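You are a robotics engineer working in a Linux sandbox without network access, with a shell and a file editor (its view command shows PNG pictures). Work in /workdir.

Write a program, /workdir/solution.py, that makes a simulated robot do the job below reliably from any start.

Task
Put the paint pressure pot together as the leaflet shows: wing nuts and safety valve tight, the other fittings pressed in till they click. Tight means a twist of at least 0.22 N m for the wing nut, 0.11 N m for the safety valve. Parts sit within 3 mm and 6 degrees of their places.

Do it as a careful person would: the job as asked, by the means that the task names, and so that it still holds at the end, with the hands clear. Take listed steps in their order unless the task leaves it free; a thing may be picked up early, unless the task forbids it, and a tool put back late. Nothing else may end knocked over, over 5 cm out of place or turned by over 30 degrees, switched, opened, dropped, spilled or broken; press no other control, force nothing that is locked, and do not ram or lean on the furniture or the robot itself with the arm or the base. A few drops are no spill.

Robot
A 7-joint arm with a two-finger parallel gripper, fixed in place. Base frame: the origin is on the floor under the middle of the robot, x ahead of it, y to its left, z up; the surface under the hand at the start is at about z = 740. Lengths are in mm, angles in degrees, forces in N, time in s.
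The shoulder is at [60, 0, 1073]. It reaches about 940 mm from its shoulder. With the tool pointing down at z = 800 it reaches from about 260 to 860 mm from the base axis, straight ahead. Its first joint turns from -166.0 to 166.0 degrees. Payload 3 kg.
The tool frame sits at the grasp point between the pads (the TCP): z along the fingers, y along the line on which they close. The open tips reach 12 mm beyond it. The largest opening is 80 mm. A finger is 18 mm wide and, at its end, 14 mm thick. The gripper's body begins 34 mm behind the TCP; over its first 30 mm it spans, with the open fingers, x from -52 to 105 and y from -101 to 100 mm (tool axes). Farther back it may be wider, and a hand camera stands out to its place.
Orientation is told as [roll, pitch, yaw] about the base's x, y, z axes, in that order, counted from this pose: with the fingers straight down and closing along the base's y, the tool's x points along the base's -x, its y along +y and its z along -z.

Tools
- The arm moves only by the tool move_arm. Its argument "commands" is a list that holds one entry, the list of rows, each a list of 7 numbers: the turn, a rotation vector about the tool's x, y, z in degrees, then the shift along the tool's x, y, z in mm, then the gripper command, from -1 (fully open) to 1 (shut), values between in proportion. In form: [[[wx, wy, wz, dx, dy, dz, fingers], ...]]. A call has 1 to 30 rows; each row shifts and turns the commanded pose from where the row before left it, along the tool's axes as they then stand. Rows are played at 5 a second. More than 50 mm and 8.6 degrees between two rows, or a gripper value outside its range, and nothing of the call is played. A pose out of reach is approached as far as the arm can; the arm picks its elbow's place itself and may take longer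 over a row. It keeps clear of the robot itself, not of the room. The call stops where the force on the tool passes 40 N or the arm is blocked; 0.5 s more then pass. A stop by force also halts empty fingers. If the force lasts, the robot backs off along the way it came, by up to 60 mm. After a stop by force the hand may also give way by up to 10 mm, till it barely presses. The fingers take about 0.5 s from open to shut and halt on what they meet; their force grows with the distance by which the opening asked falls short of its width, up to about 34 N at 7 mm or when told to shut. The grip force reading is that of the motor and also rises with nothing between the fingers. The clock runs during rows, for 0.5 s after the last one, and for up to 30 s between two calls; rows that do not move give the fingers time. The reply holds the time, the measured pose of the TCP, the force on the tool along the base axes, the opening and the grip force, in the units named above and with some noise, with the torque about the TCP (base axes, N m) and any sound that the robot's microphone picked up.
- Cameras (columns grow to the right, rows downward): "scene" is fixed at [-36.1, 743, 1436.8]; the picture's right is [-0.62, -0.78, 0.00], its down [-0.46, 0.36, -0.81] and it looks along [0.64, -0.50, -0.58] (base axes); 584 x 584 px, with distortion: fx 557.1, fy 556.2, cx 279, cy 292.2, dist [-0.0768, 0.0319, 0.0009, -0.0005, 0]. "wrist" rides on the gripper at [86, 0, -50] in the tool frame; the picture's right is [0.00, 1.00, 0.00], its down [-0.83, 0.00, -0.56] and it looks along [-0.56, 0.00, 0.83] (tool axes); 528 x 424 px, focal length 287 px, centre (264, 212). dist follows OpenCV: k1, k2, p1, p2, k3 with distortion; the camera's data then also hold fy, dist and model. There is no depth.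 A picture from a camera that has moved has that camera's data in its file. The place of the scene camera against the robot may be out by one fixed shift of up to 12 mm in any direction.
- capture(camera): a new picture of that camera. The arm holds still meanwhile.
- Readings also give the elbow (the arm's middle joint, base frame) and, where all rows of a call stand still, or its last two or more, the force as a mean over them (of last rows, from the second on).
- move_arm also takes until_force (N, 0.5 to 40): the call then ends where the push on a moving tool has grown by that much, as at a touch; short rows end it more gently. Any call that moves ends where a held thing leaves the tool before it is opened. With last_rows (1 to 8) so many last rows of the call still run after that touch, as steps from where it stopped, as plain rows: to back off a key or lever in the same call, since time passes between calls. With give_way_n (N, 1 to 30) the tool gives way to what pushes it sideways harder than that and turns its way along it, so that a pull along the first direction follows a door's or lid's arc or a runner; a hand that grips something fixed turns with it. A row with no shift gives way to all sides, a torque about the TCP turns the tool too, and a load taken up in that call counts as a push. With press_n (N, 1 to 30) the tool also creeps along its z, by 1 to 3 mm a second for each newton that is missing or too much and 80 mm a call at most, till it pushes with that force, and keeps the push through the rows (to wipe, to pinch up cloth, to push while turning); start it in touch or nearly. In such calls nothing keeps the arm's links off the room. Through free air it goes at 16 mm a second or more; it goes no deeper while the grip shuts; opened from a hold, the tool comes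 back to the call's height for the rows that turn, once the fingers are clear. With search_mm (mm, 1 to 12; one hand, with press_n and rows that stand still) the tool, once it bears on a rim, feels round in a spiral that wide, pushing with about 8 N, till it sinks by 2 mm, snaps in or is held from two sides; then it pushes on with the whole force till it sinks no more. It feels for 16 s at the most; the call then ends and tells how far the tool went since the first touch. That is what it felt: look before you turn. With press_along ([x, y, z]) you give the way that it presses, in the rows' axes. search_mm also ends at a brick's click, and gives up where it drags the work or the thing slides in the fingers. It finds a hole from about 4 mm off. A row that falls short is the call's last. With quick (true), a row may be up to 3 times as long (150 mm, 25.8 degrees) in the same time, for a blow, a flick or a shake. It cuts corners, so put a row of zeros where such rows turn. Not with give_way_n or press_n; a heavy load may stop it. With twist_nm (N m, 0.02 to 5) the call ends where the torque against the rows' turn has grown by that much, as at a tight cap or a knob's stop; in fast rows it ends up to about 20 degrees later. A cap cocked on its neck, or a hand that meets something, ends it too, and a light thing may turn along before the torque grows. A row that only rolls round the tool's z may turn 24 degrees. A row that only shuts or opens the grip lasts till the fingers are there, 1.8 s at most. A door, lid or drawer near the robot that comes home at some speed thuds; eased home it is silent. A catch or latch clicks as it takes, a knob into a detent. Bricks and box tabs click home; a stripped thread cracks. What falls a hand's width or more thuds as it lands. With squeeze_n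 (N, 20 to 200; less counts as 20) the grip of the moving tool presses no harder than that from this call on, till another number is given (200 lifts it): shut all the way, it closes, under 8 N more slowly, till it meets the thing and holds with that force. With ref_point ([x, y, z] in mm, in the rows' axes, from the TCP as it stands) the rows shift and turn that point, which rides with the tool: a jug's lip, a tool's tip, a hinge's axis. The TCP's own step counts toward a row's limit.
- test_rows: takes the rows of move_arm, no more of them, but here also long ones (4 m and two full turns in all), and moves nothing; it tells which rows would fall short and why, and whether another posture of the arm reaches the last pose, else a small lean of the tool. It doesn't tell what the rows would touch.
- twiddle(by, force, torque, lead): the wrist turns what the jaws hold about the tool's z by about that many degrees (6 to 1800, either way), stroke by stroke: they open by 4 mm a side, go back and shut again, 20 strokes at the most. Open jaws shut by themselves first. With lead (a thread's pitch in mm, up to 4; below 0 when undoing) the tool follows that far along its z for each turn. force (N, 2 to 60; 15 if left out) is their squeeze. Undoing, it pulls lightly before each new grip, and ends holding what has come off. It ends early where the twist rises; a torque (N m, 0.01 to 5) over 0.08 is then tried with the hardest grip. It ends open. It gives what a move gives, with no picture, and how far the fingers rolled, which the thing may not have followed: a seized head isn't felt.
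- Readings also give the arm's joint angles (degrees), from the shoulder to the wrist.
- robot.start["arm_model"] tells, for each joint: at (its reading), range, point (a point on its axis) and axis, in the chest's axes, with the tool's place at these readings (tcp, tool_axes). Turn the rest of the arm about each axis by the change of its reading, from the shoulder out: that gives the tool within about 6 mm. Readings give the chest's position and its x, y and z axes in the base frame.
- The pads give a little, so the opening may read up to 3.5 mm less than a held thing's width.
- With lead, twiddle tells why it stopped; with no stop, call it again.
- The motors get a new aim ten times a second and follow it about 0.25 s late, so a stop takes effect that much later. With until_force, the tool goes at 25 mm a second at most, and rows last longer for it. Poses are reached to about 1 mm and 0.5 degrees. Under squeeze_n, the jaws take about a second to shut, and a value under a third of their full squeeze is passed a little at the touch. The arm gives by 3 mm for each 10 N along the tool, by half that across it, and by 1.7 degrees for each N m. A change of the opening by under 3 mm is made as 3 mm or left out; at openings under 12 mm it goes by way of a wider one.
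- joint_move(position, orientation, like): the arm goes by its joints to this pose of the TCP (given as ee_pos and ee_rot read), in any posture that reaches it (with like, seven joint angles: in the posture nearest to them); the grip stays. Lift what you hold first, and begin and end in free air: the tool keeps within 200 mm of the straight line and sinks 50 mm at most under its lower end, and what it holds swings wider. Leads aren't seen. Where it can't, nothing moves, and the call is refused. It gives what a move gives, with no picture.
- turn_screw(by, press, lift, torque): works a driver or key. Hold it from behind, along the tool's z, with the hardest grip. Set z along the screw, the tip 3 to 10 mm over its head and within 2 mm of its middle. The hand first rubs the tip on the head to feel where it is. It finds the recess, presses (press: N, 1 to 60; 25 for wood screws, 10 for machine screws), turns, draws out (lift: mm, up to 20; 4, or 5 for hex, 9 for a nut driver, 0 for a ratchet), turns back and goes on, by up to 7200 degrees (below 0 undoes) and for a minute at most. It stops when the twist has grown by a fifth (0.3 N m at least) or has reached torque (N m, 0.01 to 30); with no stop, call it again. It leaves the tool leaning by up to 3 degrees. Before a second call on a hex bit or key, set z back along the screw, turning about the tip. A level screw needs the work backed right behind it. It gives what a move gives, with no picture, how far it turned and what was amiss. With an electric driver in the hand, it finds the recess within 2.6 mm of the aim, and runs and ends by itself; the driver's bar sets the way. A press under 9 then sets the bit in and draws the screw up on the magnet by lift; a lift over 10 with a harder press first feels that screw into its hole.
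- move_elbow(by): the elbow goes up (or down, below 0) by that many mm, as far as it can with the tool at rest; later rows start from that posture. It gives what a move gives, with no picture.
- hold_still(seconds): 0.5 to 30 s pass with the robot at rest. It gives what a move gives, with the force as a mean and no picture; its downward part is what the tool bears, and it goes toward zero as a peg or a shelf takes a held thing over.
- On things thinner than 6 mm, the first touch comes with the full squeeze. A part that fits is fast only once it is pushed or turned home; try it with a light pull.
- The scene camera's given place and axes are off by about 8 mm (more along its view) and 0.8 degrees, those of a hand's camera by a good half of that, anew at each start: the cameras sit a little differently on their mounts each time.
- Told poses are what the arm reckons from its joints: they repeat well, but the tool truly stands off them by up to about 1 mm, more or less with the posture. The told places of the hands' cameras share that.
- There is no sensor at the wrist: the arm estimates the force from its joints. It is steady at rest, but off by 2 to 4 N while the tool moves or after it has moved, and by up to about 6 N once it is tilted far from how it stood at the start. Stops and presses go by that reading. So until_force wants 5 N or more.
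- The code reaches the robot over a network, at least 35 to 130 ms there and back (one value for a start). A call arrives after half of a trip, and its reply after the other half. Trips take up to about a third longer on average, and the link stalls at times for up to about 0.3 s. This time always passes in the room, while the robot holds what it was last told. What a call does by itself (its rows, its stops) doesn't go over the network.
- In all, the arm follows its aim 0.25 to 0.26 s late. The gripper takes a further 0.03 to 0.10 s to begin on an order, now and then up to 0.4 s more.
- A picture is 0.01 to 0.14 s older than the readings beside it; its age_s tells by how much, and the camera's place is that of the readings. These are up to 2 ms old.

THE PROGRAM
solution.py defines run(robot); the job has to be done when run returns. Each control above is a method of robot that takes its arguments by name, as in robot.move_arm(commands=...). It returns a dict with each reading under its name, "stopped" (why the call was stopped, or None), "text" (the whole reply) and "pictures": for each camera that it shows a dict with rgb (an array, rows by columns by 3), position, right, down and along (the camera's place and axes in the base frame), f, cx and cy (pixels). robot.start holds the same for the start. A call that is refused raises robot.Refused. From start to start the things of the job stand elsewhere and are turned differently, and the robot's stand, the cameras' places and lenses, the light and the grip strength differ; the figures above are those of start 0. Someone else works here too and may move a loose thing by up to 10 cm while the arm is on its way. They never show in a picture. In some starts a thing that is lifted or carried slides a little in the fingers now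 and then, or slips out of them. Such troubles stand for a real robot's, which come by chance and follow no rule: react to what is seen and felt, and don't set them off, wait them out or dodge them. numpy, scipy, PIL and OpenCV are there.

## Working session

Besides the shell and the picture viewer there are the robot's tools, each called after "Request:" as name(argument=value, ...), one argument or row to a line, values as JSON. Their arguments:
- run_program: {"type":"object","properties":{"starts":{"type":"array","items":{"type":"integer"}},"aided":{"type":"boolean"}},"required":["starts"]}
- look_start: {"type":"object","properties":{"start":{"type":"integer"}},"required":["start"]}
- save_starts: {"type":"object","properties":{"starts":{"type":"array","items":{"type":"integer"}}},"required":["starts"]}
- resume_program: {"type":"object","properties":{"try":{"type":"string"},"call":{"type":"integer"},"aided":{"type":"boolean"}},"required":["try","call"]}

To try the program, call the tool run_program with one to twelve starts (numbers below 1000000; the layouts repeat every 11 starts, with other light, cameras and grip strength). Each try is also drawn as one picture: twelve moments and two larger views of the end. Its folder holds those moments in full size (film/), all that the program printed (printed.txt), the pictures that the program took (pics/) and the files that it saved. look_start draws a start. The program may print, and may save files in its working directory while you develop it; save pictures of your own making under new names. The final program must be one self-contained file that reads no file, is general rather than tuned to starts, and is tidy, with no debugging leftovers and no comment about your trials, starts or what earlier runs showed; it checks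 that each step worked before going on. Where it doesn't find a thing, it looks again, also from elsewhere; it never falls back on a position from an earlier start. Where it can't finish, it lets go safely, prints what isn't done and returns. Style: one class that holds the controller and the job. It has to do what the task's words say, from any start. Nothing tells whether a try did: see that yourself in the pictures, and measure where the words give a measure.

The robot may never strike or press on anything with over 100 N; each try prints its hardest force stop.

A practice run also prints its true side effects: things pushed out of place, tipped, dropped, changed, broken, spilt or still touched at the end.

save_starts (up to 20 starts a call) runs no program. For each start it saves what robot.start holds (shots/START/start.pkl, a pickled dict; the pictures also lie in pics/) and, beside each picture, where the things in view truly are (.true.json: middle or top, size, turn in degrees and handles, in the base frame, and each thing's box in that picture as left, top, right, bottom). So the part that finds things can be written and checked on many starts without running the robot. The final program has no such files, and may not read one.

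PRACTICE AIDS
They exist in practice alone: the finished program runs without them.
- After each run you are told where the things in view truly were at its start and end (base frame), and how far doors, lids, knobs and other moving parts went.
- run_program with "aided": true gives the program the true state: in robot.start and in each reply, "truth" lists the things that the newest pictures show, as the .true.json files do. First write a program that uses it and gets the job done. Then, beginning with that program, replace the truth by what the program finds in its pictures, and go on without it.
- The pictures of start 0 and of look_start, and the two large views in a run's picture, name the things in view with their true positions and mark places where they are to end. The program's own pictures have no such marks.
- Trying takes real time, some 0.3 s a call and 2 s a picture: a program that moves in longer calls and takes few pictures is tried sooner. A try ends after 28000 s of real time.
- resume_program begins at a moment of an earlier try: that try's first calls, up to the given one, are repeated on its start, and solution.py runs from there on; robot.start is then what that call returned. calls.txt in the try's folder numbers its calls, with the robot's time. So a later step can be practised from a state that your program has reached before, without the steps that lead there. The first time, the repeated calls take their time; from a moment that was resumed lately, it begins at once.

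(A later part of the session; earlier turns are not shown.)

Request:
run_program(
  starts=[41,44,45,47,50,51,53,55,56,58],
  aided=true,
)

```text
start 41: the program ran to its end; ended at 133 s after 84 calls; force stops 0; side effects: none; picture: runs/027_start41/film.png
truly, at the start (base frame, mm): pot liner middle [728.0, 199.0, 810.0], turned 2.0 degrees; lid gasket middle [531.0, 383.0, 766.0], turned -45.0 degrees; pot lid middle [202.0, 676.0, 782.0], turned -45.0 degrees; wing nut middle [90.0, 778.0, 760.0], turned 18.0 degrees; wing nut middle [-20.0, 613.0, 760.0], turned -31.0 degrees; wing nut middle [1.0, 710.0, 760.0], turned -39.0 degrees; wing nut middle [319.0, 324.0, 760.0], turned 171.0 degrees; pickup tube middle [375.0, 269.0, 837.0], turned -45.0 degrees; air regulator middle [421.0, 223.0, 789.0], turned -45.0 degrees; regulator knob middle [94.0, 479.0, 763.0], turned 165.0 degrees; pressure gauge middle [330.0, 208.0, 761.0], turned -38.0 degrees; safety valve middle [517.0, 128.0, 785.0], turned -45.0 degrees; pressure pot middle [361.0, 496.0, 831.0], turned -45.0 degrees
truly, at the end (base frame, mm): pot liner middle [728.0, 199.0, 810.0], turned 2.0 degrees; lid gasket middle [531.0, 383.0, 766.0], turned -45.0 degrees; pot lid middle [203.0, 676.0, 782.0], turned -45.0 degrees; wing nut middle [92.0, 779.0, 760.0], turned 18.0 degrees; wing nut middle [-18.0, 612.0, 760.0], turned -31.0 degrees; wing nut middle [3.0, 708.0, 760.0], turned -39.0 degrees; wing nut middle [322.0, 323.0, 760.0], turned 171.0 degrees; pickup tube middle [388.0, 340.0, 852.0], turned -31.0 degrees; air regulator middle [421.0, 224.0, 789.0], turned -45.0 degrees; regulator knob middle [94.0, 479.0, 763.0], turned 165.0 degrees; pressure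 gauge middle [330.0, 208.0, 761.0], turned -38.0 degrees; safety valve middle [517.0, 128.0, 785.0], turned -47.0 degrees; paint pot board middle [337.0, 471.0, 776.0], turned -45.0 degrees; pressure pot middle [361.0, 496.0, 831.0], turned -45.0 degrees
reg ok; val ok; lid ok; tub SLID [4.3 0.4 0.1] tilt 3; reg ok; val ok

start 44: the program ran to its end; ended at 0 s after 0 calls; force stops 0; side effects: none; picture: runs/027_start44/film.png
truly, at the start (base frame, mm): pot liner middle [776.0, -227.0, 813.0], turned 46.0 degrees; lid gasket middle [746.0, -55.0, 766.0], turned -90.0 degrees; pot lid middle [721.0, 385.0, 782.0], turned -90.0 degrees; wing nut middle [496.0, 532.0, 760.0], turned -108.0 degrees; wing nut middle [507.0, 453.0, 760.0], turned -92.0 degrees; wing nut middle [572.0, 449.0, 760.0], turned 73.0 degrees; wing nut middle [483.0, 608.0, 748.0], turned 17.0 degrees; pickup tube middle [556.0, -25.0, 837.0], turned -90.0 degrees; air regulator middle [556.0, -90.0, 789.0], turned -90.0 degrees; regulator knob middle [635.0, -45.0, 763.0], turned 84.0 degrees; pressure gauge middle [493.0, -212.0, 773.0], turned -177.0 degrees; safety valve middle [556.0, -225.0, 785.0], turned -90.0 degrees
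truly, at the end (base frame, mm): pot liner middle [776.0, -227.0, 813.0], turned 46.0 degrees; lid gasket middle [746.0, -55.0, 766.0], turned -90.0 degrees; pot lid middle [721.0, 385.0, 782.0], turned -90.0 degrees; wing nut middle [496.0, 532.0, 760.0], turned -108.0 degrees; wing nut middle [507.0, 453.0, 760.0], turned -92.0 degrees; wing nut middle [572.0, 449.0, 760.0], turned 73.0 degrees; wing nut middle [483.0, 608.0, 748.0], turned 17.0 degrees; pickup tube middle [556.0, -25.0, 837.0], turned -90.0 degrees; air regulator middle [556.0, -90.0, 789.0], turned -90.0 degrees; regulator knob middle [635.0, -45.0, 763.0], turned 84.0 degrees; pressure gauge middle [493.0, -212.0, 773.0], turned -177.0 degrees; safety valve middle [556.0, -225.0, 785.0], turned -90.0 degrees
Traceback (most recent call last):
  File "solution.py", line 1258, in run
    try: job.dev_run()
         ~~~~~~~~~~~^^
  File "solution.py", line 1221, in dev_run
    pot = [t for t in T0 if t['name']=='pressure pot'][0]
          ~~~~~~~~~~~~~~~~~~~~~~~~~~~~~~~~~~~~~~~~~~~~^^^
IndexError: list index out of range
Traceback (most recent call last):
  File "solution.py", line 1258, in run
    try: job.dev_run()
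         ~~~~~~~~~~~^^
  File "solution.py", line 1221, in dev_run
    pot = [t for t in T0 if t['name']=='pressure pot'][0]
          ~~~~~~~~~~~~~~~~~~~~~~~~~~~~~~~~~~~~~~~~~~~~^^^
IndexError: list index out of range

start 45: the program ran to its end; ended at 60 s after 35 calls; force stops 0; side effects: none; picture: runs/027_start45/film.png
truly, at the start (base frame, mm): pot liner middle [704.0, -323.0, 813.0], turned -51.0 degrees; lid gasket middle [746.0, -105.0, 766.0], turned -90.0 degrees; pot lid middle [721.0, 335.0, 782.0], turned -90.0 degrees; wing nut middle [637.0, 458.0, 760.0], turned 15.0 degrees; wing nut middle [588.0, 400.0, 760.0], turned 95.0 degrees; wing nut middle [576.0, 355.0, 760.0], turned 9.0 degrees; wing nut middle [545.0, 166.0, 760.0], turned -14.0 degrees; pickup tube middle [556.0, -75.0, 837.0], turned -90.0 degrees; air regulator middle [556.0, -140.0, 789.0], turned -90.0 degrees; regulator knob middle [477.0, 59.0, 758.0], turned -180.0 degrees; pressure gauge middle [497.0, -148.0, 773.0], turned 61.0 degrees; safety valve middle [556.0, -275.0, 785.0], turned -90.0 degrees; pressure pot middle [706.0, 95.0, 831.0], turned -90.0 degrees; paint pot board middle [671.0, 95.0, 776.0], turned -90.0 degrees
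truly, at the end (base frame, mm): pot liner middle [704.0, -323.0, 813.0], turned -51.0 degrees; lid gasket middle [746.0, -105.0, 766.0], turned -90.0 degrees; pot lid middle [721.0, 335.0, 782.0], turned -90.0 degrees; wing nut middle [639.0, 459.0, 760.0], turned 15.0 degrees; wing nut middle [588.0, 397.0, 760.0], turned 95.0 degrees; wing nut middle [579.0, 355.0, 760.0], turned 10.0 degrees; wing nut middle [548.0, 166.0, 760.0], turned -14.0 degrees; pickup tube middle [556.0, -75.0, 837.0], turned -90.0 degrees; air regulator middle [555.0, -139.0, 789.0], turned -90.0 degrees; regulator knob middle [477.0, 59.0, 758.0], turned -180.0 degrees; pressure gauge middle [497.0, -148.0, 773.0], turned 61.0 degrees; safety valve middle [556.0, -275.0, 785.0], turned -90.0 degrees; pressure pot middle [706.0, 95.0, 831.0], turned -90.0 degrees; paint pot board middle [671.0, 95.0, 776.0], turned -90.0 degrees; leaflet middle [1069.0, 320.0, 873.0], turned -106.0 degrees
Traceback (most recent call last):
  File "solution.py", line 1258, in run
    try: job.dev_run()
         ~~~~~~~~~~~^^
  File "solution.py", line 1236, in dev_run
    tool, s.width = s.plan_grip(p); s.travel(shifted(tool, UP*25)); s.creep(tool, pace=5); s.set_fingers(0); home = s.tool
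                    ~~~~~~~~~~~^^^
  File "solution.py", line 1187, in f
    try: r = base(s, *a, **k)
             ~~~~^^^^^^^^^^^^
  File "solution.py", line 885, in plan_grip
    and (not standing or self.plan_seat(part, inverse(tool) @ part.pose) is not None)):
                         ~~~~~~~~~~~~~~^^^^^^^^^^^^^^^^^^^^^^^^^^^^^^^^^
  File "solution.py", line 847, in plan_seat
    seat = shifted(self.seat_of(part), UP * part.stop)
                   ~~~~~~~~~~~~^^^^^^
  File "solution.py", line 843, in seat_of
    return self.part(part.on).pose @ frame(*part.seat)
           ~~~~~~~~~~~~~~~~~~~~~~~~^~~~~~~~~~~~~~~~~~~
ValueError: matmul: Input operand 0 does not have enough dimensions (has 0, gufunc core with signature (n?,k),(k,m?)->(n?,m?) requires 1)
Traceback (most recent call last):
  File "solution.py", line 1258, in run
    try: job.dev_run()
         ~~~~~~~~~~~^^
  File "solution.py", line 1236, in dev_run
    tool, s.width = s.plan_grip(p); s.travel(shifted(tool, UP*25)); s.creep(tool, pace=5); s.set_fingers(0); home = s.tool
                    ~~~~~~~~~~~^^^
  File "solution.py", line 1187, in f
    try: r = base(s, *a, **k)
             ~~~~^^^^^^^^^^^^
  File "solution.py", line 885, in plan_grip
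    and (not standing or self.plan_seat(part, inverse(tool) @ part.pose) is not None)):
                         ~~~~~~~~~~~~~~^^^^^^^^^^^^^^^^^^^^^^^^^^^^^^^^^
  File "solution.py", line 847, in plan_seat
    seat = shifted(self.seat_of(part), UP * part.stop)
                   ~~~~~~~~~~~~^^^^^^
  File "solution.py", line 843, in seat_of
    return self.part(part.on).pose @ frame(*part.seat)
           ~~~~~~~~~~~~~~~~~~~~~~~~^~~~~~~~~~~~~~~~~~~
ValueError: matmul: Input operand 0 does not have enough dimensions (has 0, gufunc core with signature (n?,k),(k,m?)->(n?,m?) requires 1)

start 47: the program ran to its end; ended at 0 s after 0 calls; force stops 0; side effects: none; picture: runs/027_start47/film.png
truly, at the start (base frame, mm): pot liner middle [783.0, -254.0, 813.0], turned 149.0 degrees; lid gasket middle [746.0, -55.0, 766.0], turned -90.0 degrees; pot lid middle [721.0, 385.0, 782.0], turned -90.0 degrees; wing nut middle [538.0, 501.0, 760.0], turned -105.0 degrees; wing nut middle [596.0, 537.0, 760.0], turned 95.0 degrees; wing nut middle [575.0, 414.0, 760.0], turned 118.0 degrees; wing nut middle [500.0, 251.0, 760.0], turned 16.0 degrees; pickup tube middle [556.0, -25.0, 837.0], turned -90.0 degrees; air regulator middle [556.0, -90.0, 789.0], turned -90.0 degrees; regulator knob middle [565.0, 357.0, 763.0], turned -62.0 degrees; pressure gauge middle [483.0, -171.0, 761.0], turned -109.0 degrees; safety valve middle [556.0, -225.0, 785.0], turned -90.0 degrees
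truly, at the end (base frame, mm): pot liner middle [783.0, -254.0, 813.0], turned 149.0 degrees; lid gasket middle [746.0, -55.0, 766.0], turned -90.0 degrees; pot lid middle [721.0, 385.0, 782.0], turned -90.0 degrees; wing nut middle [538.0, 501.0, 760.0], turned -105.0 degrees; wing nut middle [596.0, 537.0, 760.0], turned 95.0 degrees; wing nut middle [575.0, 414.0, 760.0], turned 118.0 degrees; wing nut middle [500.0, 251.0, 760.0], turned 16.0 degrees; pickup tube middle [556.0, -25.0, 837.0], turned -90.0 degrees; air regulator middle [556.0, -90.0, 789.0], turned -90.0 degrees; regulator knob middle [565.0, 357.0, 763.0], turned -62.0 degrees; pressure gauge middle [483.0, -171.0, 761.0], turned -109.0 degrees; safety valve middle [556.0, -225.0, 785.0], turned -90.0 degrees
Traceback (most recent call last):
  File "solution.py", line 1258, in run
    try: job.dev_run()
         ~~~~~~~~~~~^^
  File "solution.py", line 1221, in dev_run
    pot = [t for t in T0 if t['name']=='pressure pot'][0]
          ~~~~~~~~~~~~~~~~~~~~~~~~~~~~~~~~~~~~~~~~~~~~^^^
IndexError: list index out of range
Traceback (most recent call last):
  File "solution.py", line 1258, in run
    try: job.dev_run()
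         ~~~~~~~~~~~^^
  File "solution.py", line 1221, in dev_run
    pot = [t for t in T0 if t['name']=='pressure pot'][0]
          ~~~~~~~~~~~~~~~~~~~~~~~~~~~~~~~~~~~~~~~~~~~~^^^
IndexError: list index out of range

start 50: the program ran to its end; ended at 129 s after 85 calls; force stops 0; side effects: none; picture: runs/027_start50/film.png
truly, at the start (base frame, mm): pot liner middle [782.0, -279.0, 813.0], turned -11.0 degrees; lid gasket middle [746.0, -105.0, 766.0], turned -90.0 degrees; pot lid middle [721.0, 335.0, 782.0], turned -90.0 degrees; wing nut middle [600.0, 478.0, 760.0], turned 160.0 degrees; wing nut middle [529.0, 516.0, 760.0], turned -10.0 degrees; wing nut middle [536.0, 345.0, 763.0], turned 0.0 degrees; wing nut middle [492.0, 249.0, 760.0], turned 179.0 degrees; pickup tube middle [556.0, -75.0, 837.0], turned -90.0 degrees; air regulator middle [556.0, -140.0, 789.0], turned -90.0 degrees; regulator knob middle [503.0, 175.0, 763.0], turned -88.0 degrees; pressure gauge middle [538.0, 16.0, 773.0], turned 90.0 degrees; safety valve middle [556.0, -275.0, 785.0], turned -90.0 degrees; pressure pot middle [706.0, 95.0, 831.0], turned -90.0 degrees
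truly, at the end (base frame, mm): pot liner middle [782.0, -279.0, 813.0], turned -11.0 degrees; lid gasket middle [746.0, -105.0, 766.0], turned -90.0 degrees; pot lid middle [721.0, 334.0, 782.0], turned -90.0 degrees; wing nut middle [603.0, 477.0, 760.0], turned 160.0 degrees; wing nut middle [531.0, 516.0, 760.0], turned -10.0 degrees; wing nut middle [536.0, 345.0, 763.0], turned 0.0 degrees; wing nut middle [494.0, 249.0, 760.0], turned 179.0 degrees; pickup tube middle [607.0, -27.0, 853.0], turned -68.0 degrees; air regulator middle [555.0, -139.0, 789.0], turned -90.0 degrees; regulator knob middle [503.0, 175.0, 763.0], turned -88.0 degrees; pressure gauge middle [538.0, 16.0, 773.0], turned 90.0 degrees; safety valve middle [555.0, -275.0, 785.0], turned -90.0 degrees; paint pot board middle [671.0, 95.0, 776.0], turned -90.0 degrees; pressure pot middle [706.0, 95.0, 831.0], turned -90.0 degrees
reg ok; val ok; lid ok; tub SLID [ 3.7 -0.7 -0.1] tilt 4; reg ok; val ok

start 51: the program ran to its end; ended at 0 s after 0 calls; force stops 0; side effects: none; picture: runs/027_start51/film.png
truly, at the start (base frame, mm): pot liner middle [760.0, -343.0, 813.0], turned 28.0 degrees; lid gasket middle [696.0, -105.0, 766.0], turned -90.0 degrees; pot lid middle [671.0, 335.0, 782.0], turned -90.0 degrees; wing nut middle [464.0, 465.0, 760.0], turned -76.0 degrees; wing nut middle [578.0, 503.0, 760.0], turned -94.0 degrees; wing nut middle [539.0, 480.0, 760.0], turned 99.0 degrees; wing nut middle [432.0, 54.0, 749.0], turned 103.0 degrees; pickup tube middle [506.0, -75.0, 837.0], turned -90.0 degrees; air regulator middle [506.0, -140.0, 789.0], turned -90.0 degrees; regulator knob middle [522.0, 243.0, 763.0], turned -98.0 degrees; pressure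 gauge middle [572.0, -79.0, 773.0], turned -167.0 degrees; safety valve middle [506.0, -275.0, 785.0], turned -90.0 degrees
truly, at the end (base frame, mm): pot liner middle [760.0, -343.0, 813.0], turned 28.0 degrees; lid gasket middle [696.0, -105.0, 766.0], turned -90.0 degrees; pot lid middle [671.0, 335.0, 782.0], turned -90.0 degrees; wing nut middle [464.0, 465.0, 760.0], turned -76.0 degrees; wing nut middle [578.0, 503.0, 760.0], turned -94.0 degrees; wing nut middle [539.0, 480.0, 760.0], turned 99.0 degrees; wing nut middle [432.0, 54.0, 749.0], turned 103.0 degrees; pickup tube middle [506.0, -75.0, 837.0], turned -90.0 degrees; air regulator middle [506.0, -140.0, 789.0], turned -90.0 degrees; regulator knob middle [522.0, 243.0, 763.0], turned -98.0 degrees; pressure gauge middle [572.0, -79.0, 773.0], turned -167.0 degrees; safety valve middle [506.0, -275.0, 785.0], turned -90.0 degrees
Traceback (most recent call last):
  File "solution.py", line 1258, in run
    try: job.dev_run()
         ~~~~~~~~~~~^^
  File "solution.py", line 1221, in dev_run
    pot = [t for t in T0 if t['name']=='pressure pot'][0]
          ~~~~~~~~~~~~~~~~~~~~~~~~~~~~~~~~~~~~~~~~~~~~^^^
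IndexError: list index out of range
Traceback (most recent call last):
  File "solution.py", line 1258, in run
    try: job.dev_run()
         ~~~~~~~~~~~^^
  File "solution.py", line 1221, in dev_run
    pot = [t for t in T0 if t['name']=='pressure pot'][0]
          ~~~~~~~~~~~~~~~~~~~~~~~~~~~~~~~~~~~~~~~~~~~~^^^
IndexError: list index out of range

start 53: the program ran to its end; ended at 134 s after 85 calls; force stops 0; side effects: none; picture: runs/027_start53/film.png
truly, at the start (base frame, mm): pot liner middle [686.0, -330.0, 809.0], turned -133.0 degrees; lid gasket middle [696.0, -55.0, 766.0], turned -90.0 degrees; pot lid middle [671.0, 385.0, 782.0], turned -90.0 degrees; wing nut middle [532.0, 417.0, 760.0], turned -100.0 degrees; wing nut middle [546.0, 540.0, 760.0], turned -171.0 degrees; wing nut middle [471.0, 552.0, 760.0], turned -3.0 degrees; wing nut middle [456.0, 293.0, 760.0], turned 86.0 degrees; pickup tube middle [506.0, -25.0, 837.0], turned -90.0 degrees; air regulator middle [506.0, -90.0, 789.0], turned -90.0 degrees; regulator knob middle [533.0, 277.0, 763.0], turned -84.0 degrees; pressure gauge middle [428.0, -38.0, 761.0], turned -65.0 degrees; safety valve middle [506.0, -225.0, 785.0], turned -90.0 degrees; pressure pot middle [656.0, 145.0, 831.0], turned -90.0 degrees
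truly, at the end (base frame, mm): pot liner middle [686.0, -330.0, 809.0], turned -133.0 degrees; lid gasket middle [696.0, -55.0, 766.0], turned -90.0 degrees; pot lid middle [671.0, 386.0, 782.0], turned -90.0 degrees; wing nut middle [532.0, 420.0, 760.0], turned -100.0 degrees; wing nut middle [548.0, 541.0, 760.0], turned -171.0 degrees; wing nut middle [474.0, 552.0, 760.0], turned -3.0 degrees; wing nut middle [455.0, 291.0, 760.0], turned 86.0 degrees; pickup tube middle [600.0, 13.0, 789.0], turned -41.0 degrees; air regulator middle [506.0, -89.0, 789.0], turned -90.0 degrees; regulator knob middle [533.0, 277.0, 763.0], turned -84.0 degrees; pressure gauge middle [428.0, -38.0, 761.0], turned -65.0 degrees; safety valve middle [505.0, -225.0, 785.0], turned -89.0 degrees; paint pot board middle [621.0, 145.0, 776.0], turned -90.0 degrees; pressure pot middle [656.0, 145.0, 831.0], turned -90.0 degrees
reg ok; val ok; lid ok; tub SLID [ 3.2 -0.2  0.4] tilt 3; reg ok; val ok

start 55: the program ran to its end; ended at 0 s after 0 calls; force stops 0; side effects: none; picture: runs/027_start55/film.png
truly, at the start (base frame, mm): pot liner middle [776.0, -227.0, 813.0], turned 46.0 degrees; lid gasket middle [746.0, -55.0, 766.0], turned -90.0 degrees; pot lid middle [721.0, 385.0, 782.0], turned -90.0 degrees; wing nut middle [496.0, 533.0, 760.0], turned -108.0 degrees; wing nut middle [507.0, 453.0, 760.0], turned -92.0 degrees; wing nut middle [572.0, 449.0, 760.0], turned 73.0 degrees; wing nut middle [482.0, 608.0, 748.0], turned 17.0 degrees; pickup tube middle [556.0, -25.0, 837.0], turned -90.0 degrees; air regulator middle [556.0, -90.0, 789.0], turned -90.0 degrees; regulator knob middle [635.0, -45.0, 763.0], turned 84.0 degrees; pressure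 gauge middle [493.0, -212.0, 773.0], turned -177.0 degrees; safety valve middle [556.0, -225.0, 785.0], turned -90.0 degrees
truly, at the end (base frame, mm): pot liner middle [776.0, -227.0, 813.0], turned 46.0 degrees; lid gasket middle [746.0, -55.0, 766.0], turned -90.0 degrees; pot lid middle [721.0, 385.0, 782.0], turned -90.0 degrees; wing nut middle [496.0, 533.0, 760.0], turned -108.0 degrees; wing nut middle [507.0, 453.0, 760.0], turned -92.0 degrees; wing nut middle [572.0, 449.0, 760.0], turned 73.0 degrees; wing nut middle [482.0, 608.0, 748.0], turned 17.0 degrees; pickup tube middle [556.0, -25.0, 837.0], turned -90.0 degrees; air regulator middle [556.0, -90.0, 789.0], turned -90.0 degrees; regulator knob middle [635.0, -45.0, 763.0], turned 84.0 degrees; pressure gauge middle [493.0, -212.0, 773.0], turned -177.0 degrees; safety valve middle [556.0, -225.0, 785.0], turned -90.0 degrees
Traceback (most recent call last):
  File "solution.py", line 1258, in run
    try: job.dev_run()
         ~~~~~~~~~~~^^
  File "solution.py", line 1221, in dev_run
    pot = [t for t in T0 if t['name']=='pressure pot'][0]
          ~~~~~~~~~~~~~~~~~~~~~~~~~~~~~~~~~~~~~~~~~~~~^^^
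IndexError: list index out of range
Traceback (most recent call last):
  File "solution.py", line 1258, in run
    try: job.dev_run()
         ~~~~~~~~~~~^^
  File "solution.py", line 1221, in dev_run
    pot = [t for t in T0 if t['name']=='pressure pot'][0]
          ~~~~~~~~~~~~~~~~~~~~~~~~~~~~~~~~~~~~~~~~~~~~^^^
IndexError: list index out of range

start 56: the program ran to its end; ended at 127 s after 84 calls; force stops 0; side effects: none; picture: runs/027_start56/film.png
truly, at the start (base frame, mm): pot liner middle [704.0, -323.0, 813.0], turned -51.0 degrees; lid gasket middle [746.0, -105.0, 766.0], turned -90.0 degrees; pot lid middle [721.0, 335.0, 782.0], turned -90.0 degrees; wing nut middle [637.0, 458.0, 760.0], turned 15.0 degrees; wing nut middle [588.0, 400.0, 760.0], turned 95.0 degrees; wing nut middle [576.0, 355.0, 760.0], turned 9.0 degrees; wing nut middle [545.0, 166.0, 760.0], turned -14.0 degrees; pickup tube middle [556.0, -75.0, 837.0], turned -90.0 degrees; air regulator middle [556.0, -140.0, 789.0], turned -90.0 degrees; regulator knob middle [477.0, 59.0, 758.0], turned -180.0 degrees; pressure gauge middle [497.0, -148.0, 773.0], turned 61.0 degrees; safety valve middle [556.0, -275.0, 785.0], turned -90.0 degrees; pressure pot middle [706.0, 95.0, 831.0], turned -90.0 degrees
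truly, at the end (base frame, mm): pot liner middle [704.0, -323.0, 813.0], turned -51.0 degrees; lid gasket middle [746.0, -105.0, 766.0], turned -90.0 degrees; pot lid middle [721.0, 335.0, 782.0], turned -90.0 degrees; wing nut middle [639.0, 459.0, 760.0], turned 15.0 degrees; wing nut middle [588.0, 397.0, 760.0], turned 95.0 degrees; wing nut middle [579.0, 355.0, 760.0], turned 10.0 degrees; wing nut middle [548.0, 166.0, 760.0], turned -14.0 degrees; pickup tube middle [646.0, -31.0, 789.0], turned -42.0 degrees; air regulator middle [555.0, -139.0, 789.0], turned -90.0 degrees; regulator knob middle [477.0, 59.0, 758.0], turned -180.0 degrees; pressure gauge middle [497.0, -148.0, 773.0], turned 61.0 degrees; safety valve middle [556.0, -276.0, 785.0], turned -90.0 degrees; paint pot board middle [671.0, 95.0, 776.0], turned -90.0 degrees; pressure pot middle [706.0, 95.0, 831.0], turned -90.0 degrees
reg ok; val ok; lid ok; tub SLID [ 3.6 -0.8 -0.3] tilt 4; reg ok; val ok

start 58: the program ran to its end; ended at 0 s after 0 calls; force stops 0; side effects: none; picture: runs/027_start58/film.png
truly, at the start (base frame, mm): pot liner middle [783.0, -254.0, 813.0], turned 149.0 degrees; lid gasket middle [746.0, -55.0, 766.0], turned -90.0 degrees; pot lid middle [721.0, 385.0, 782.0], turned -90.0 degrees; wing nut middle [538.0, 501.0, 760.0], turned -105.0 degrees; wing nut middle [596.0, 537.0, 760.0], turned 95.0 degrees; wing nut middle [575.0, 414.0, 760.0], turned 118.0 degrees; wing nut middle [500.0, 251.0, 760.0], turned 16.0 degrees; pickup tube middle [556.0, -25.0, 837.0], turned -90.0 degrees; air regulator middle [556.0, -90.0, 789.0], turned -90.0 degrees; regulator knob middle [565.0, 357.0, 763.0], turned -62.0 degrees; pressure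 gauge middle [483.0, -171.0, 761.0], turned -109.0 degrees; safety valve middle [556.0, -225.0, 785.0], turned -90.0 degrees
truly, at the end (base frame, mm): pot liner middle [783.0, -254.0, 813.0], turned 149.0 degrees; lid gasket middle [746.0, -55.0, 766.0], turned -90.0 degrees; pot lid middle [721.0, 385.0, 782.0], turned -90.0 degrees; wing nut middle [538.0, 501.0, 760.0], turned -105.0 degrees; wing nut middle [596.0, 537.0, 760.0], turned 95.0 degrees; wing nut middle [575.0, 414.0, 760.0], turned 118.0 degrees; wing nut middle [500.0, 251.0, 760.0], turned 16.0 degrees; pickup tube middle [556.0, -25.0, 837.0], turned -90.0 degrees; air regulator middle [556.0, -90.0, 789.0], turned -90.0 degrees; regulator knob middle [565.0, 357.0, 763.0], turned -62.0 degrees; pressure gauge middle [483.0, -171.0, 761.0], turned -109.0 degrees; safety valve middle [556.0, -225.0, 785.0], turned -90.0 degrees
Traceback (most recent call last):
  File "solution.py", line 1258, in run
    try: job.dev_run()
         ~~~~~~~~~~~^^
  File "solution.py", line 1221, in dev_run
    pot = [t for t in T0 if t['name']=='pressure pot'][0]
          ~~~~~~~~~~~~~~~~~~~~~~~~~~~~~~~~~~~~~~~~~~~~^^^
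IndexError: list index out of range
Traceback (most recent call last):
  File "solution.py", line 1258, in run
    try: job.dev_run()
         ~~~~~~~~~~~^^
  File "solution.py", line 1221, in dev_run
    pot = [t for t in T0 if t['name']=='pressure pot'][0]
          ~~~~~~~~~~~~~~~~~~~~~~~~~~~~~~~~~~~~~~~~~~~~^^^
IndexError: list index out of range
```

```bash
cd /workdir; ls; wc -l src/*; cat mk.sh; cat src/a_geo.py src/b_parts.py
```

```text
__pycache__
cal0.pkl
devhooks.py
devhooks0.py
devtail.py
dv.py
kin.py
lib0.py
m1.py
m2.py
m3.py
m4.py
meas.py
mk.sh
mock.py
mont.py
ortho.py
pics
resume.txt
runs
shapefit.py
shots
show.sh
solution.py
src
start0
sum.sh
t1.py
t10.py
t11.py
t2.py
t3.py
t4.py
t5.py
t6.py
t7.py
t8.py
t9.py
truth.py
x1.py
  220 src/a_geo.py
  114 src/b_parts.py
  250 src/c_vision.py
  136 src/d_arm.py
  118 src/e_see.py
  296 src/f_job.py
 1134 total
#!/bin/sh
cd /workdir; cat src/[a-f]_*.py > solution.py
if [ "$1" = dev ]; then python3 - <<'P'
t=open('/workdir/devtail.py').read().replace("exec(open('/workdir/devhooks.py').read())",open('/workdir/devhooks.py').read())
open('/workdir/solution.py','a').write(t)
P
fi
python3 -m py_compile solution.py
"""Assembles the paint pressure pot in the order of its leaflet.

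Things are found by fitting their known shapes to the edges in the hand camera's pictures.
Poses are 4 x 4 matrices in the robot's base frame; lengths are in mm, angles in degrees.
"""
from functools import lru_cache
from itertools import product
from types import SimpleNamespace as Record

import cv2
import numpy as np
from scipy.spatial.transform import Rotation

# ---------------------------------------------------------------- poses

UP = np.array([0.0, 0.0, 1.0])
FINGERS_DOWN = np.diag([-1.0, 1.0, -1.0, 1.0])
inverse = np.linalg.inv
norm = np.linalg.norm


def frame(x=0.0, y=0.0, z=0.0, yaw=0.0, pitch=0.0, roll=0.0):
    pose = np.eye(4)
    pose[:3, :3] = Rotation.from_euler("xyz", [roll, pitch, yaw], degrees=True).as_matrix()
    pose[:3, 3] = x, y, z
    return pose


def place(pose, points):
    return np.asarray(points, float) @ pose[:3, :3].T + pose[:3, 3]


def shifted(pose, by):
    pose = pose.copy()
    pose[:3, 3] += by
    return pose


def turned(pose, rotation_vector, about=None):
    """The pose turned by a rotation vector (base axes) about a point, by default its origin."""
    about = pose[:3, 3] if about is None else np.asarray(about, float)
    turn = np.eye(4)
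    turn[:3, :3] = Rotation.from_rotvec(rotation_vector, degrees=True).as_matrix()
    turn[:3, 3] = about - turn[:3, :3] @ about
    return turn @ pose


def turn_of(matrix):
    return Rotation.from_matrix(matrix[:3, :3]).as_rotvec(degrees=True)


def swing(start, end):
    """The shortest rotation vector that takes one direction to another."""
    axis = np.cross(start, end)
    return axis / max(norm(axis), 1e-9) * np.degrees(np.arctan2(norm(axis), np.dot(start, end)))


def tilt(pose):
    return float(np.degrees(np.arccos(np.clip(pose[2, 2], -1, 1))))


def heading(vector):
    return float(np.degrees(np.arctan2(vector[1], vector[0])))


def apart(a, b):
    return float(norm(a[:3, 3] - b[:3, 3]))


def wrapped(angle, period=360.0):
    return (angle + period / 2) % period - period / 2


def raised_to(pose, z):
    return shifted(pose, UP * (z - pose[2, 3]))


def levelled(pose):
    return turned(pose, swing(pose[:3, 2], UP))


def mean_pose(poses):
    mean = shifted(np.eye(4), np.mean([pose[:3, 3] for pose in poses], 0))
    mean[:3, :3] = Rotation.from_matrix([pose[:3, :3] for pose in poses]).mean().as_matrix()
    return mean


# ---------------------------------------------------------------- shapes


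def ring(radius, count):
    angle = np.arange(count) * 2 * np.pi / count
    return radius * np.stack([np.cos(angle), np.sin(angle)], 1)


def at_height(outline, z):
    return np.column_stack([outline, np.full(len(outline), float(z))])


def line_points(starts, ends, spacing):
    """Points at about that spacing along straight lines, with their tangents."""
    lengths = norm(ends - starts, axis=1)
    counts = np.round(lengths / spacing).astype(int)
    line = np.repeat(np.arange(len(counts)), counts)
    share = (np.arange(len(line)) - (np.cumsum(counts) - counts)[line] + 0.5) / counts[line]
    run = (ends - starts)[line]
    return starts[line] + share[:, None] * run, run / lengths[line, None]


def make_solid(skin, **form):
    middle = (skin.min(0) + skin.max(0)) / 2
    return Record(skin=skin, middle=middle, size=norm(skin - middle, axis=1).max(), **form)


def cylinder(radius, z0, z1, at=(0, 0), bore=0.0, top=None):
    """A round solid along z. With top, its radius runs to that value."""
    radii = radius, radius if top is None else top
    skin = [at_height(ring(r, 8 + int(1.5 * r)) + at, z)
            for r, z in np.linspace((radii[0], z0), (radii[1], z1), 2 + int((z1 - z0) / 12))]
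    return make_solid(np.vstack(skin), round=True, radii=radii, z=(z0, z1), at=np.array(at, float), bore=bore)


def prism(outline, z0, z1, axes=(0, 1, 2)):
    """A convex outline drawn out from z0 to z1. axes tells which column is x, y and z."""
    low, high = (at_height(np.array(outline, float), z)[:, list(axes)] for z in (z0, z1))
    onward = np.roll(low, -1, 0)
    normals = np.vstack([np.cross(onward - low, high - low), high[:2] - low[:2]])
    anchors = np.vstack([low, low[0], high[0]])
    normals *= (np.sign(((anchors - (low + high).mean(0) / 2) * normals).sum(1)) / norm(normals, axis=1))[:, None]
    starts, ends = np.vstack([low, high, low]), np.vstack([onward, np.roll(high, -1, 0), high])
    return make_solid(np.vstack([low, high, line_points(starts, ends, 5)[0]]), round=False, normals=normals,
                      offsets=(normals * anchors).sum(1), starts=starts, ends=ends)


def box(x0, x1, y0, y1, z0, z1):
    return prism([(x0, y0), (x1, y0), (x1, y1), (x0, y1)], z0, z1)


def hexagon(radius, z0, z1, at=(0, 0)):
    return prism(ring(radius, 6) + at, z0, z1)


def solid_edges(solid, eye, spacing):
    """Points and tangents along a solid's edges and along its outline as seen from the eye."""
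    if not solid.round:
        return [line_points(solid.starts, solid.ends, spacing)]
    found = []
    for radius, z in [*zip(solid.radii, solid.z), *((solid.bore, z) for z in solid.z if solid.bore)]:
        unit = ring(1.0, max(6, int(2 * np.pi * radius / spacing)))
        found.append((at_height(radius * unit + solid.at, z), at_height(unit[:, ::-1] * (-1, 1), 0)))
    to_eye = eye[:2] - solid.at
    slope = (solid.radii[1] - solid.radii[0]) / (solid.z[1] - solid.z[0])
    cosine = (solid.radii[0] + slope * (eye[2] - solid.z[0])) / max(norm(to_eye), 1e-6)
    if abs(cosine) < 1:
        angle = np.arctan2(to_eye[1], to_eye[0]) + np.arccos(cosine) * np.array([-1, 1])
        unit = np.stack([np.cos(angle), np.sin(angle)], 1)
        found.append(line_points(*(at_height(r * unit + solid.at, z) for r, z in zip(solid.radii, solid.z)), spacing))
    return found


def within_radius(start, run, radius, growth):
    """The stretch of each ray (start + t * run) that lies within radius + t * growth of the z axis."""
    a = (run[:, :2] ** 2).sum(1) - growth ** 2
    b = (start[:, :2] * run[:, :2]).sum(1) - radius * growth
    a = np.where(np.abs(a) < 1e-9, 1e-9, a)
    root = np.sqrt(np.maximum(b * b - a * ((start[:, :2] ** 2).sum(1) - radius ** 2), 0))
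    first, last = (-b - root) / a, (-b + root) / a
    steep = a < 0
    return (np.where(steep & (growth < 0), -np.inf, first), np.where(steep & (growth > 0), np.inf, last))


def hidden(solids, points, eye, skin=0.2):
    """Which points have one of the solids between them and the eye."""
    run = eye - points
    run[np.abs(run) < 1e-9] = 1e-9
    blocked = np.zeros(len(points), bool)
    for solid in solids:
        if solid.round:
            start = points - (*solid.at, 0)
            ends = (np.array([solid.z[0] + skin, solid.z[1] - skin]) - start[:, 2:]) / run[:, 2:]
            slope = (solid.radii[1] - solid.radii[0]) / (solid.z[1] - solid.z[0])
            radius = solid.radii[0] - skin + slope * (start[:, 2] - solid.z[0])
            first, last = within_radius(start, run, radius, slope * run[:, 2])
            first, last = np.maximum(first, ends.min(1)).clip(min=0), np.minimum(last, ends.max(1)).clip(max=1)
            inside = first < last
            if solid.bore:
                opens, closes = within_radius(start, run, solid.bore + skin, np.zeros(len(run)))
                inside &= (first < opens) | (last > closes)
        else:
            rate = run @ solid.normals.T + 1e-12
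            reach = (solid.offsets - skin - points @ solid.normals.T) / rate
            inside = np.where(rate < 0, reach, 0).max(1).clip(min=0) < np.where(rate > 0, reach, 1).min(1).clip(max=1)
        blocked |= inside
    return blocked


def outside(solid, points):
    """How far at least each point lies outside a solid."""
    if not solid.round:
        return (points @ solid.normals.T - solid.offsets).max(1)
    radius, z = norm(points[:, :2] - solid.at, axis=1), points[:, 2]
    inner = solid.bore - radius if solid.bore else z - np.inf
    return np.max([radius - max(solid.radii), inner, solid.z[0] - z, z - solid.z[1]], axis=0)


def touches(bodies, others, margin):
    """Whether any of the bodies, given as (shape, pose), comes within the margin of one of the others."""
    for (shape, pose), (other, other_pose) in product(bodies, others):
        there = inverse(other_pose) @ pose
        middles, sizes = place(there, [solid.middle for solid in shape]), np.array([solid.size for solid in shape])
        for obstacle in other:
            for index in np.flatnonzero(outside(obstacle, middles) - sizes < margin):
                if (outside(obstacle, place(there, shape[index].skin)).min() < margin
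                        or outside(shape[index], place(inverse(there), obstacle.skin)).min() < margin):
                    return True
    return False


def skin_of(shape):
    return np.vstack([solid.skin for solid in shape])


# ---------------------------------------------------------------- the parts, each from its base up

STUDS = [(-58.7, 58.7), (58.7, -58.7), (-58.7, -58.7), (58.7, 58.7)]
WING = np.array([(8.3, 2.4), (17.2, 6.9), (21.2, 15.2), (19.6, 22.1), (13, 22.2), (8.3, 13.2)])

SHAPES = {
    "pot": [cylinder(62.8, 0, 133, bore=59.8), cylinder(95, 125, 130, bore=62.6), cylinder(62, 0, 5),
            *(cylinder(3.9, 130, 157, at) for at in STUDS)],
    "liner": [cylinder(56.4, 0, 122.3, bore=53.2)],
    "gasket": [cylinder(75.9, 0, 5, bore=64.5)],
    "lid": [cylinder(95.2, 0, 5.8), cylinder(14, 6, 35.6, bore=5.9), cylinder(10.8, 6, 23.4, (0, -50), bore=5),
            cylinder(11.6, 6, 17.6, (0, 45.8), bore=5.2), hexagon(10.4, 6, 18.3, (-50, 0)),
            cylinder(4.8, 18.2, 18.3, (-50, 0)), *(cylinder(4.2, 5.7, 5.8, at) for at in STUDS)],
    "nut": [cylinder(8.4, 0, 12.4, bore=4.1), *(prism(WING * (side, 1), -1.8, 1.8, (0, 2, 1)) for side in (1, -1))],
    "valve": [hexagon(12.4, 11, 24.8), cylinder(5, 2, 11), cylinder(7.8, 24.8, 39.6), cylinder(3, 39.6, 44.8),
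              cylinder(5.8, 44.8, 47.8)],
    "tube": [cylinder(10.8, 134.7, 150.6), cylinder(4.7, 0, 134.7), cylinder(6.1, 150.6, 163.8),
             cylinder(6.5, 163.8, 171, top=5.4)],
    "gauge": [cylinder(20.8, 24.4, 41.7), cylinder(5, 0, 24.4), cylinder(18.2, 42.2, 42.3)],
    "regulator": [cylinder(18.1, 17.8, 40.2), cylinder(18.1, 40.2, 50.2, top=15), cylinder(6, 0, 17.8),
                  cylinder(5, 50.2, 59.2), cylinder(5, 59.2, 62.4, top=3)],
    "knob": [cylinder(15.6, 0, 20.2)],
}


def handling(width, grip, seat, on="lid", spare=20.0, wall=0.0, entry=12.0, stop=0.0):
    """How a part is taken and where it goes.

    The jaws come with spare room (below 0: they spread inside it) and hold it at the opening width, at the height
    grip over its base, and on its wall if that radius is given. Its seat is told from the base of the part that it
    goes on. It first meets that part entry above its seat, and is let go stop above it.
    """
    return Record(width=width, grip=grip, seat=seat, on=on, spare=spare, wall=wall, entry=entry, stop=stop,
                  shut=0.0 if spare > 0 else 80.0)


LEAFLET = [("liner", handling(77.5, 122, (0, 0, 5), "pot", spare=-24, entry=128)),
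           ("gasket", handling(11, 13, (0, 0, 130), "pot", wall=70.2, entry=3, stop=2.6)),
           ("lid", handling(28, 26, (0, 0, 135), "pot", spare=14, entry=22)),
           *(("nut", handling(16.5, 16, (*stud, 141), "pot", entry=16, stop=8)) for stud in STUDS),
           ("valve", handling(22.5, 25.4, (-50, 0, 8), entry=10.5, stop=5)),
           ("tube", handling(21.5, 151, (0, 45.8, -117), entry=134.5)),
           ("gauge", handling(41, 36, (0, -50, 10), entry=13)),
           ("regulator", handling(35.5, 35, (0, 0, 21.7), entry=14)),
           ("knob", handling(31, 18, (0, 0, 50.8), "regulator"))]
PUSH_FITS = ("tube", "gauge", "regulator", "knob")

# The jaws work at height over the seat, between the openings shut and open. They fit at phase from the part's x axis
# and again every period degrees, and turn by lag before the part follows. It goes down in about travel degrees.
# A stroke ends at the twist stop (N m); the twist that is enough is twice the one asked for.
SCREWS = {"nut": Record(height=20.5, shut=20, open=52, phase=0, period=180, lag=37, travel=2200, stop=0.55, enough=0.44),
          "valve": Record(height=27, shut=0, open=34, phase=30, period=60, lag=0, travel=1150, stop=0.35, enough=0.22)}

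# The board that the kit lies on and what stands round it, from the middle of the pot's foot.
BOARD_HEIGHT = 752.0
BOARD = [box(-215, 145, -450, 450, -12, 0), box(-175, -125, -195, -145, 0, 60), box(-175, -125, -395, -200, 0, 20)]
STANDS = [*(box(-38, 118, y - 4, y + 4, 0, 12) for y in (-238, -162)),
          *(box(-82, 112, y - 4, y + 4, 0, 12) for y in (192.5, 287.5)),
          *(cylinder(3.3, 0, 13, (-170, y)) for y in (180, 250, 320, 390)),
          box(-81, 81, -10, 10, 0, 14), box(-10, 10, -81, 81, 0, 14)]
ROOM = [box(-255, 595, -600, 600, -40, -12), box(-255, 595, -620, -600, -12, 600), box(175, 400, -50, 560, -12, 260)]
BENCH = [*BOARD, *SHAPES["pot"], cylinder(95, 12, 18, (15, 240)), cylinder(76.3, 12, 17, (40, -200), 64.2)]
ELBOW_ROOM = [cylinder(38, 4, 45), cylinder(112, 45, 150)]
HOLDERS = {"gasket": (40, -200, 12), "lid": (15, 240, 12), "valve": (-150, -370, 9), "tube": (-150, -170, 0),
           "regulator": (-150, -235, 6)}


def middle_of(kind):
    skin = skin_of(SHAPES[kind])
    return (skin.min(0) + skin.max(0)) / 2


def resting_poses(kind, lying):
    """The poses in which a part stands, or lies, on level ground, with its middle over the origin."""
    yaws = {"nut": range(0, 180, 15), "lid": range(0, 360, 10), "valve": (0, 20, 40)}.get(kind, (0,))
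    turns = [frame(yaw=yaw) for yaw in yaws]
    if kind == "knob":
        turns += [frame(yaw=yaw, roll=25) for yaw in range(0, 360, 60)]
    if lying:
        turns = [frame(yaw=yaw, roll=90) @ frame(yaw=roll)
                 for yaw in range(0, 360, 15) for roll in ((0, -25, 25) if kind == "nut" else (0,))]
    return [shifted(turn, (*-place(turn, middle_of(kind))[:2], -place(turn, skin_of(SHAPES[kind]))[:, 2].min()))
            for turn in turns]


def ground_under(board, points):
    """The height of the board or the table under each point; NaN beyond the table."""
    flat = place(inverse(board), points) * (1, 1, 0)
    on_board, on_table = outside(BOARD[0], flat) <= 0, outside(ROOM[0], flat - UP * 12) <= 0
    return board[2, 3] + np.where(on_board, 0, np.where(on_table, -12, np.nan))


# ---------------------------------------------------------------- the hand, in the tool's axes

FINGERTIP = 12.3
REACH = 708.0
PALM = [prism([(-24, -31), (24, -31), (35, -100), (-35, -100)], -105, 105, (0, 2, 1)),
        box(-56, 110, -22, 22, -95, -52), box(70, 110, -22, 22, -52, -41), cylinder(50, -210, -100)]
WRIST = [cylinder(68, -68, 68)]


@lru_cache(maxsize=None)
def fingers(width, short=0.0):
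    pad = np.array([(0, FINGERTIP - short), (13.5, FINGERTIP - short), (15, -9), (0, -9)])
    shank = np.array([(0, -9), (15, -9), (28, -36), (8, -36)])
    return [prism((outline + (width / 2, 0)) * (side, 1), -10, 10, (2, 0, 1))
            for outline in (pad, shank) for side in (1, -1)]


def pointing(x=0.0, y=0.0, z=0.0, yaw=0.0, lean=0.0):
    """A tool pose with the fingers down; a positive lean about the closing axis lifts the camera."""
    return frame(x, y, z, yaw, lean) @ FINGERS_DOWN
```

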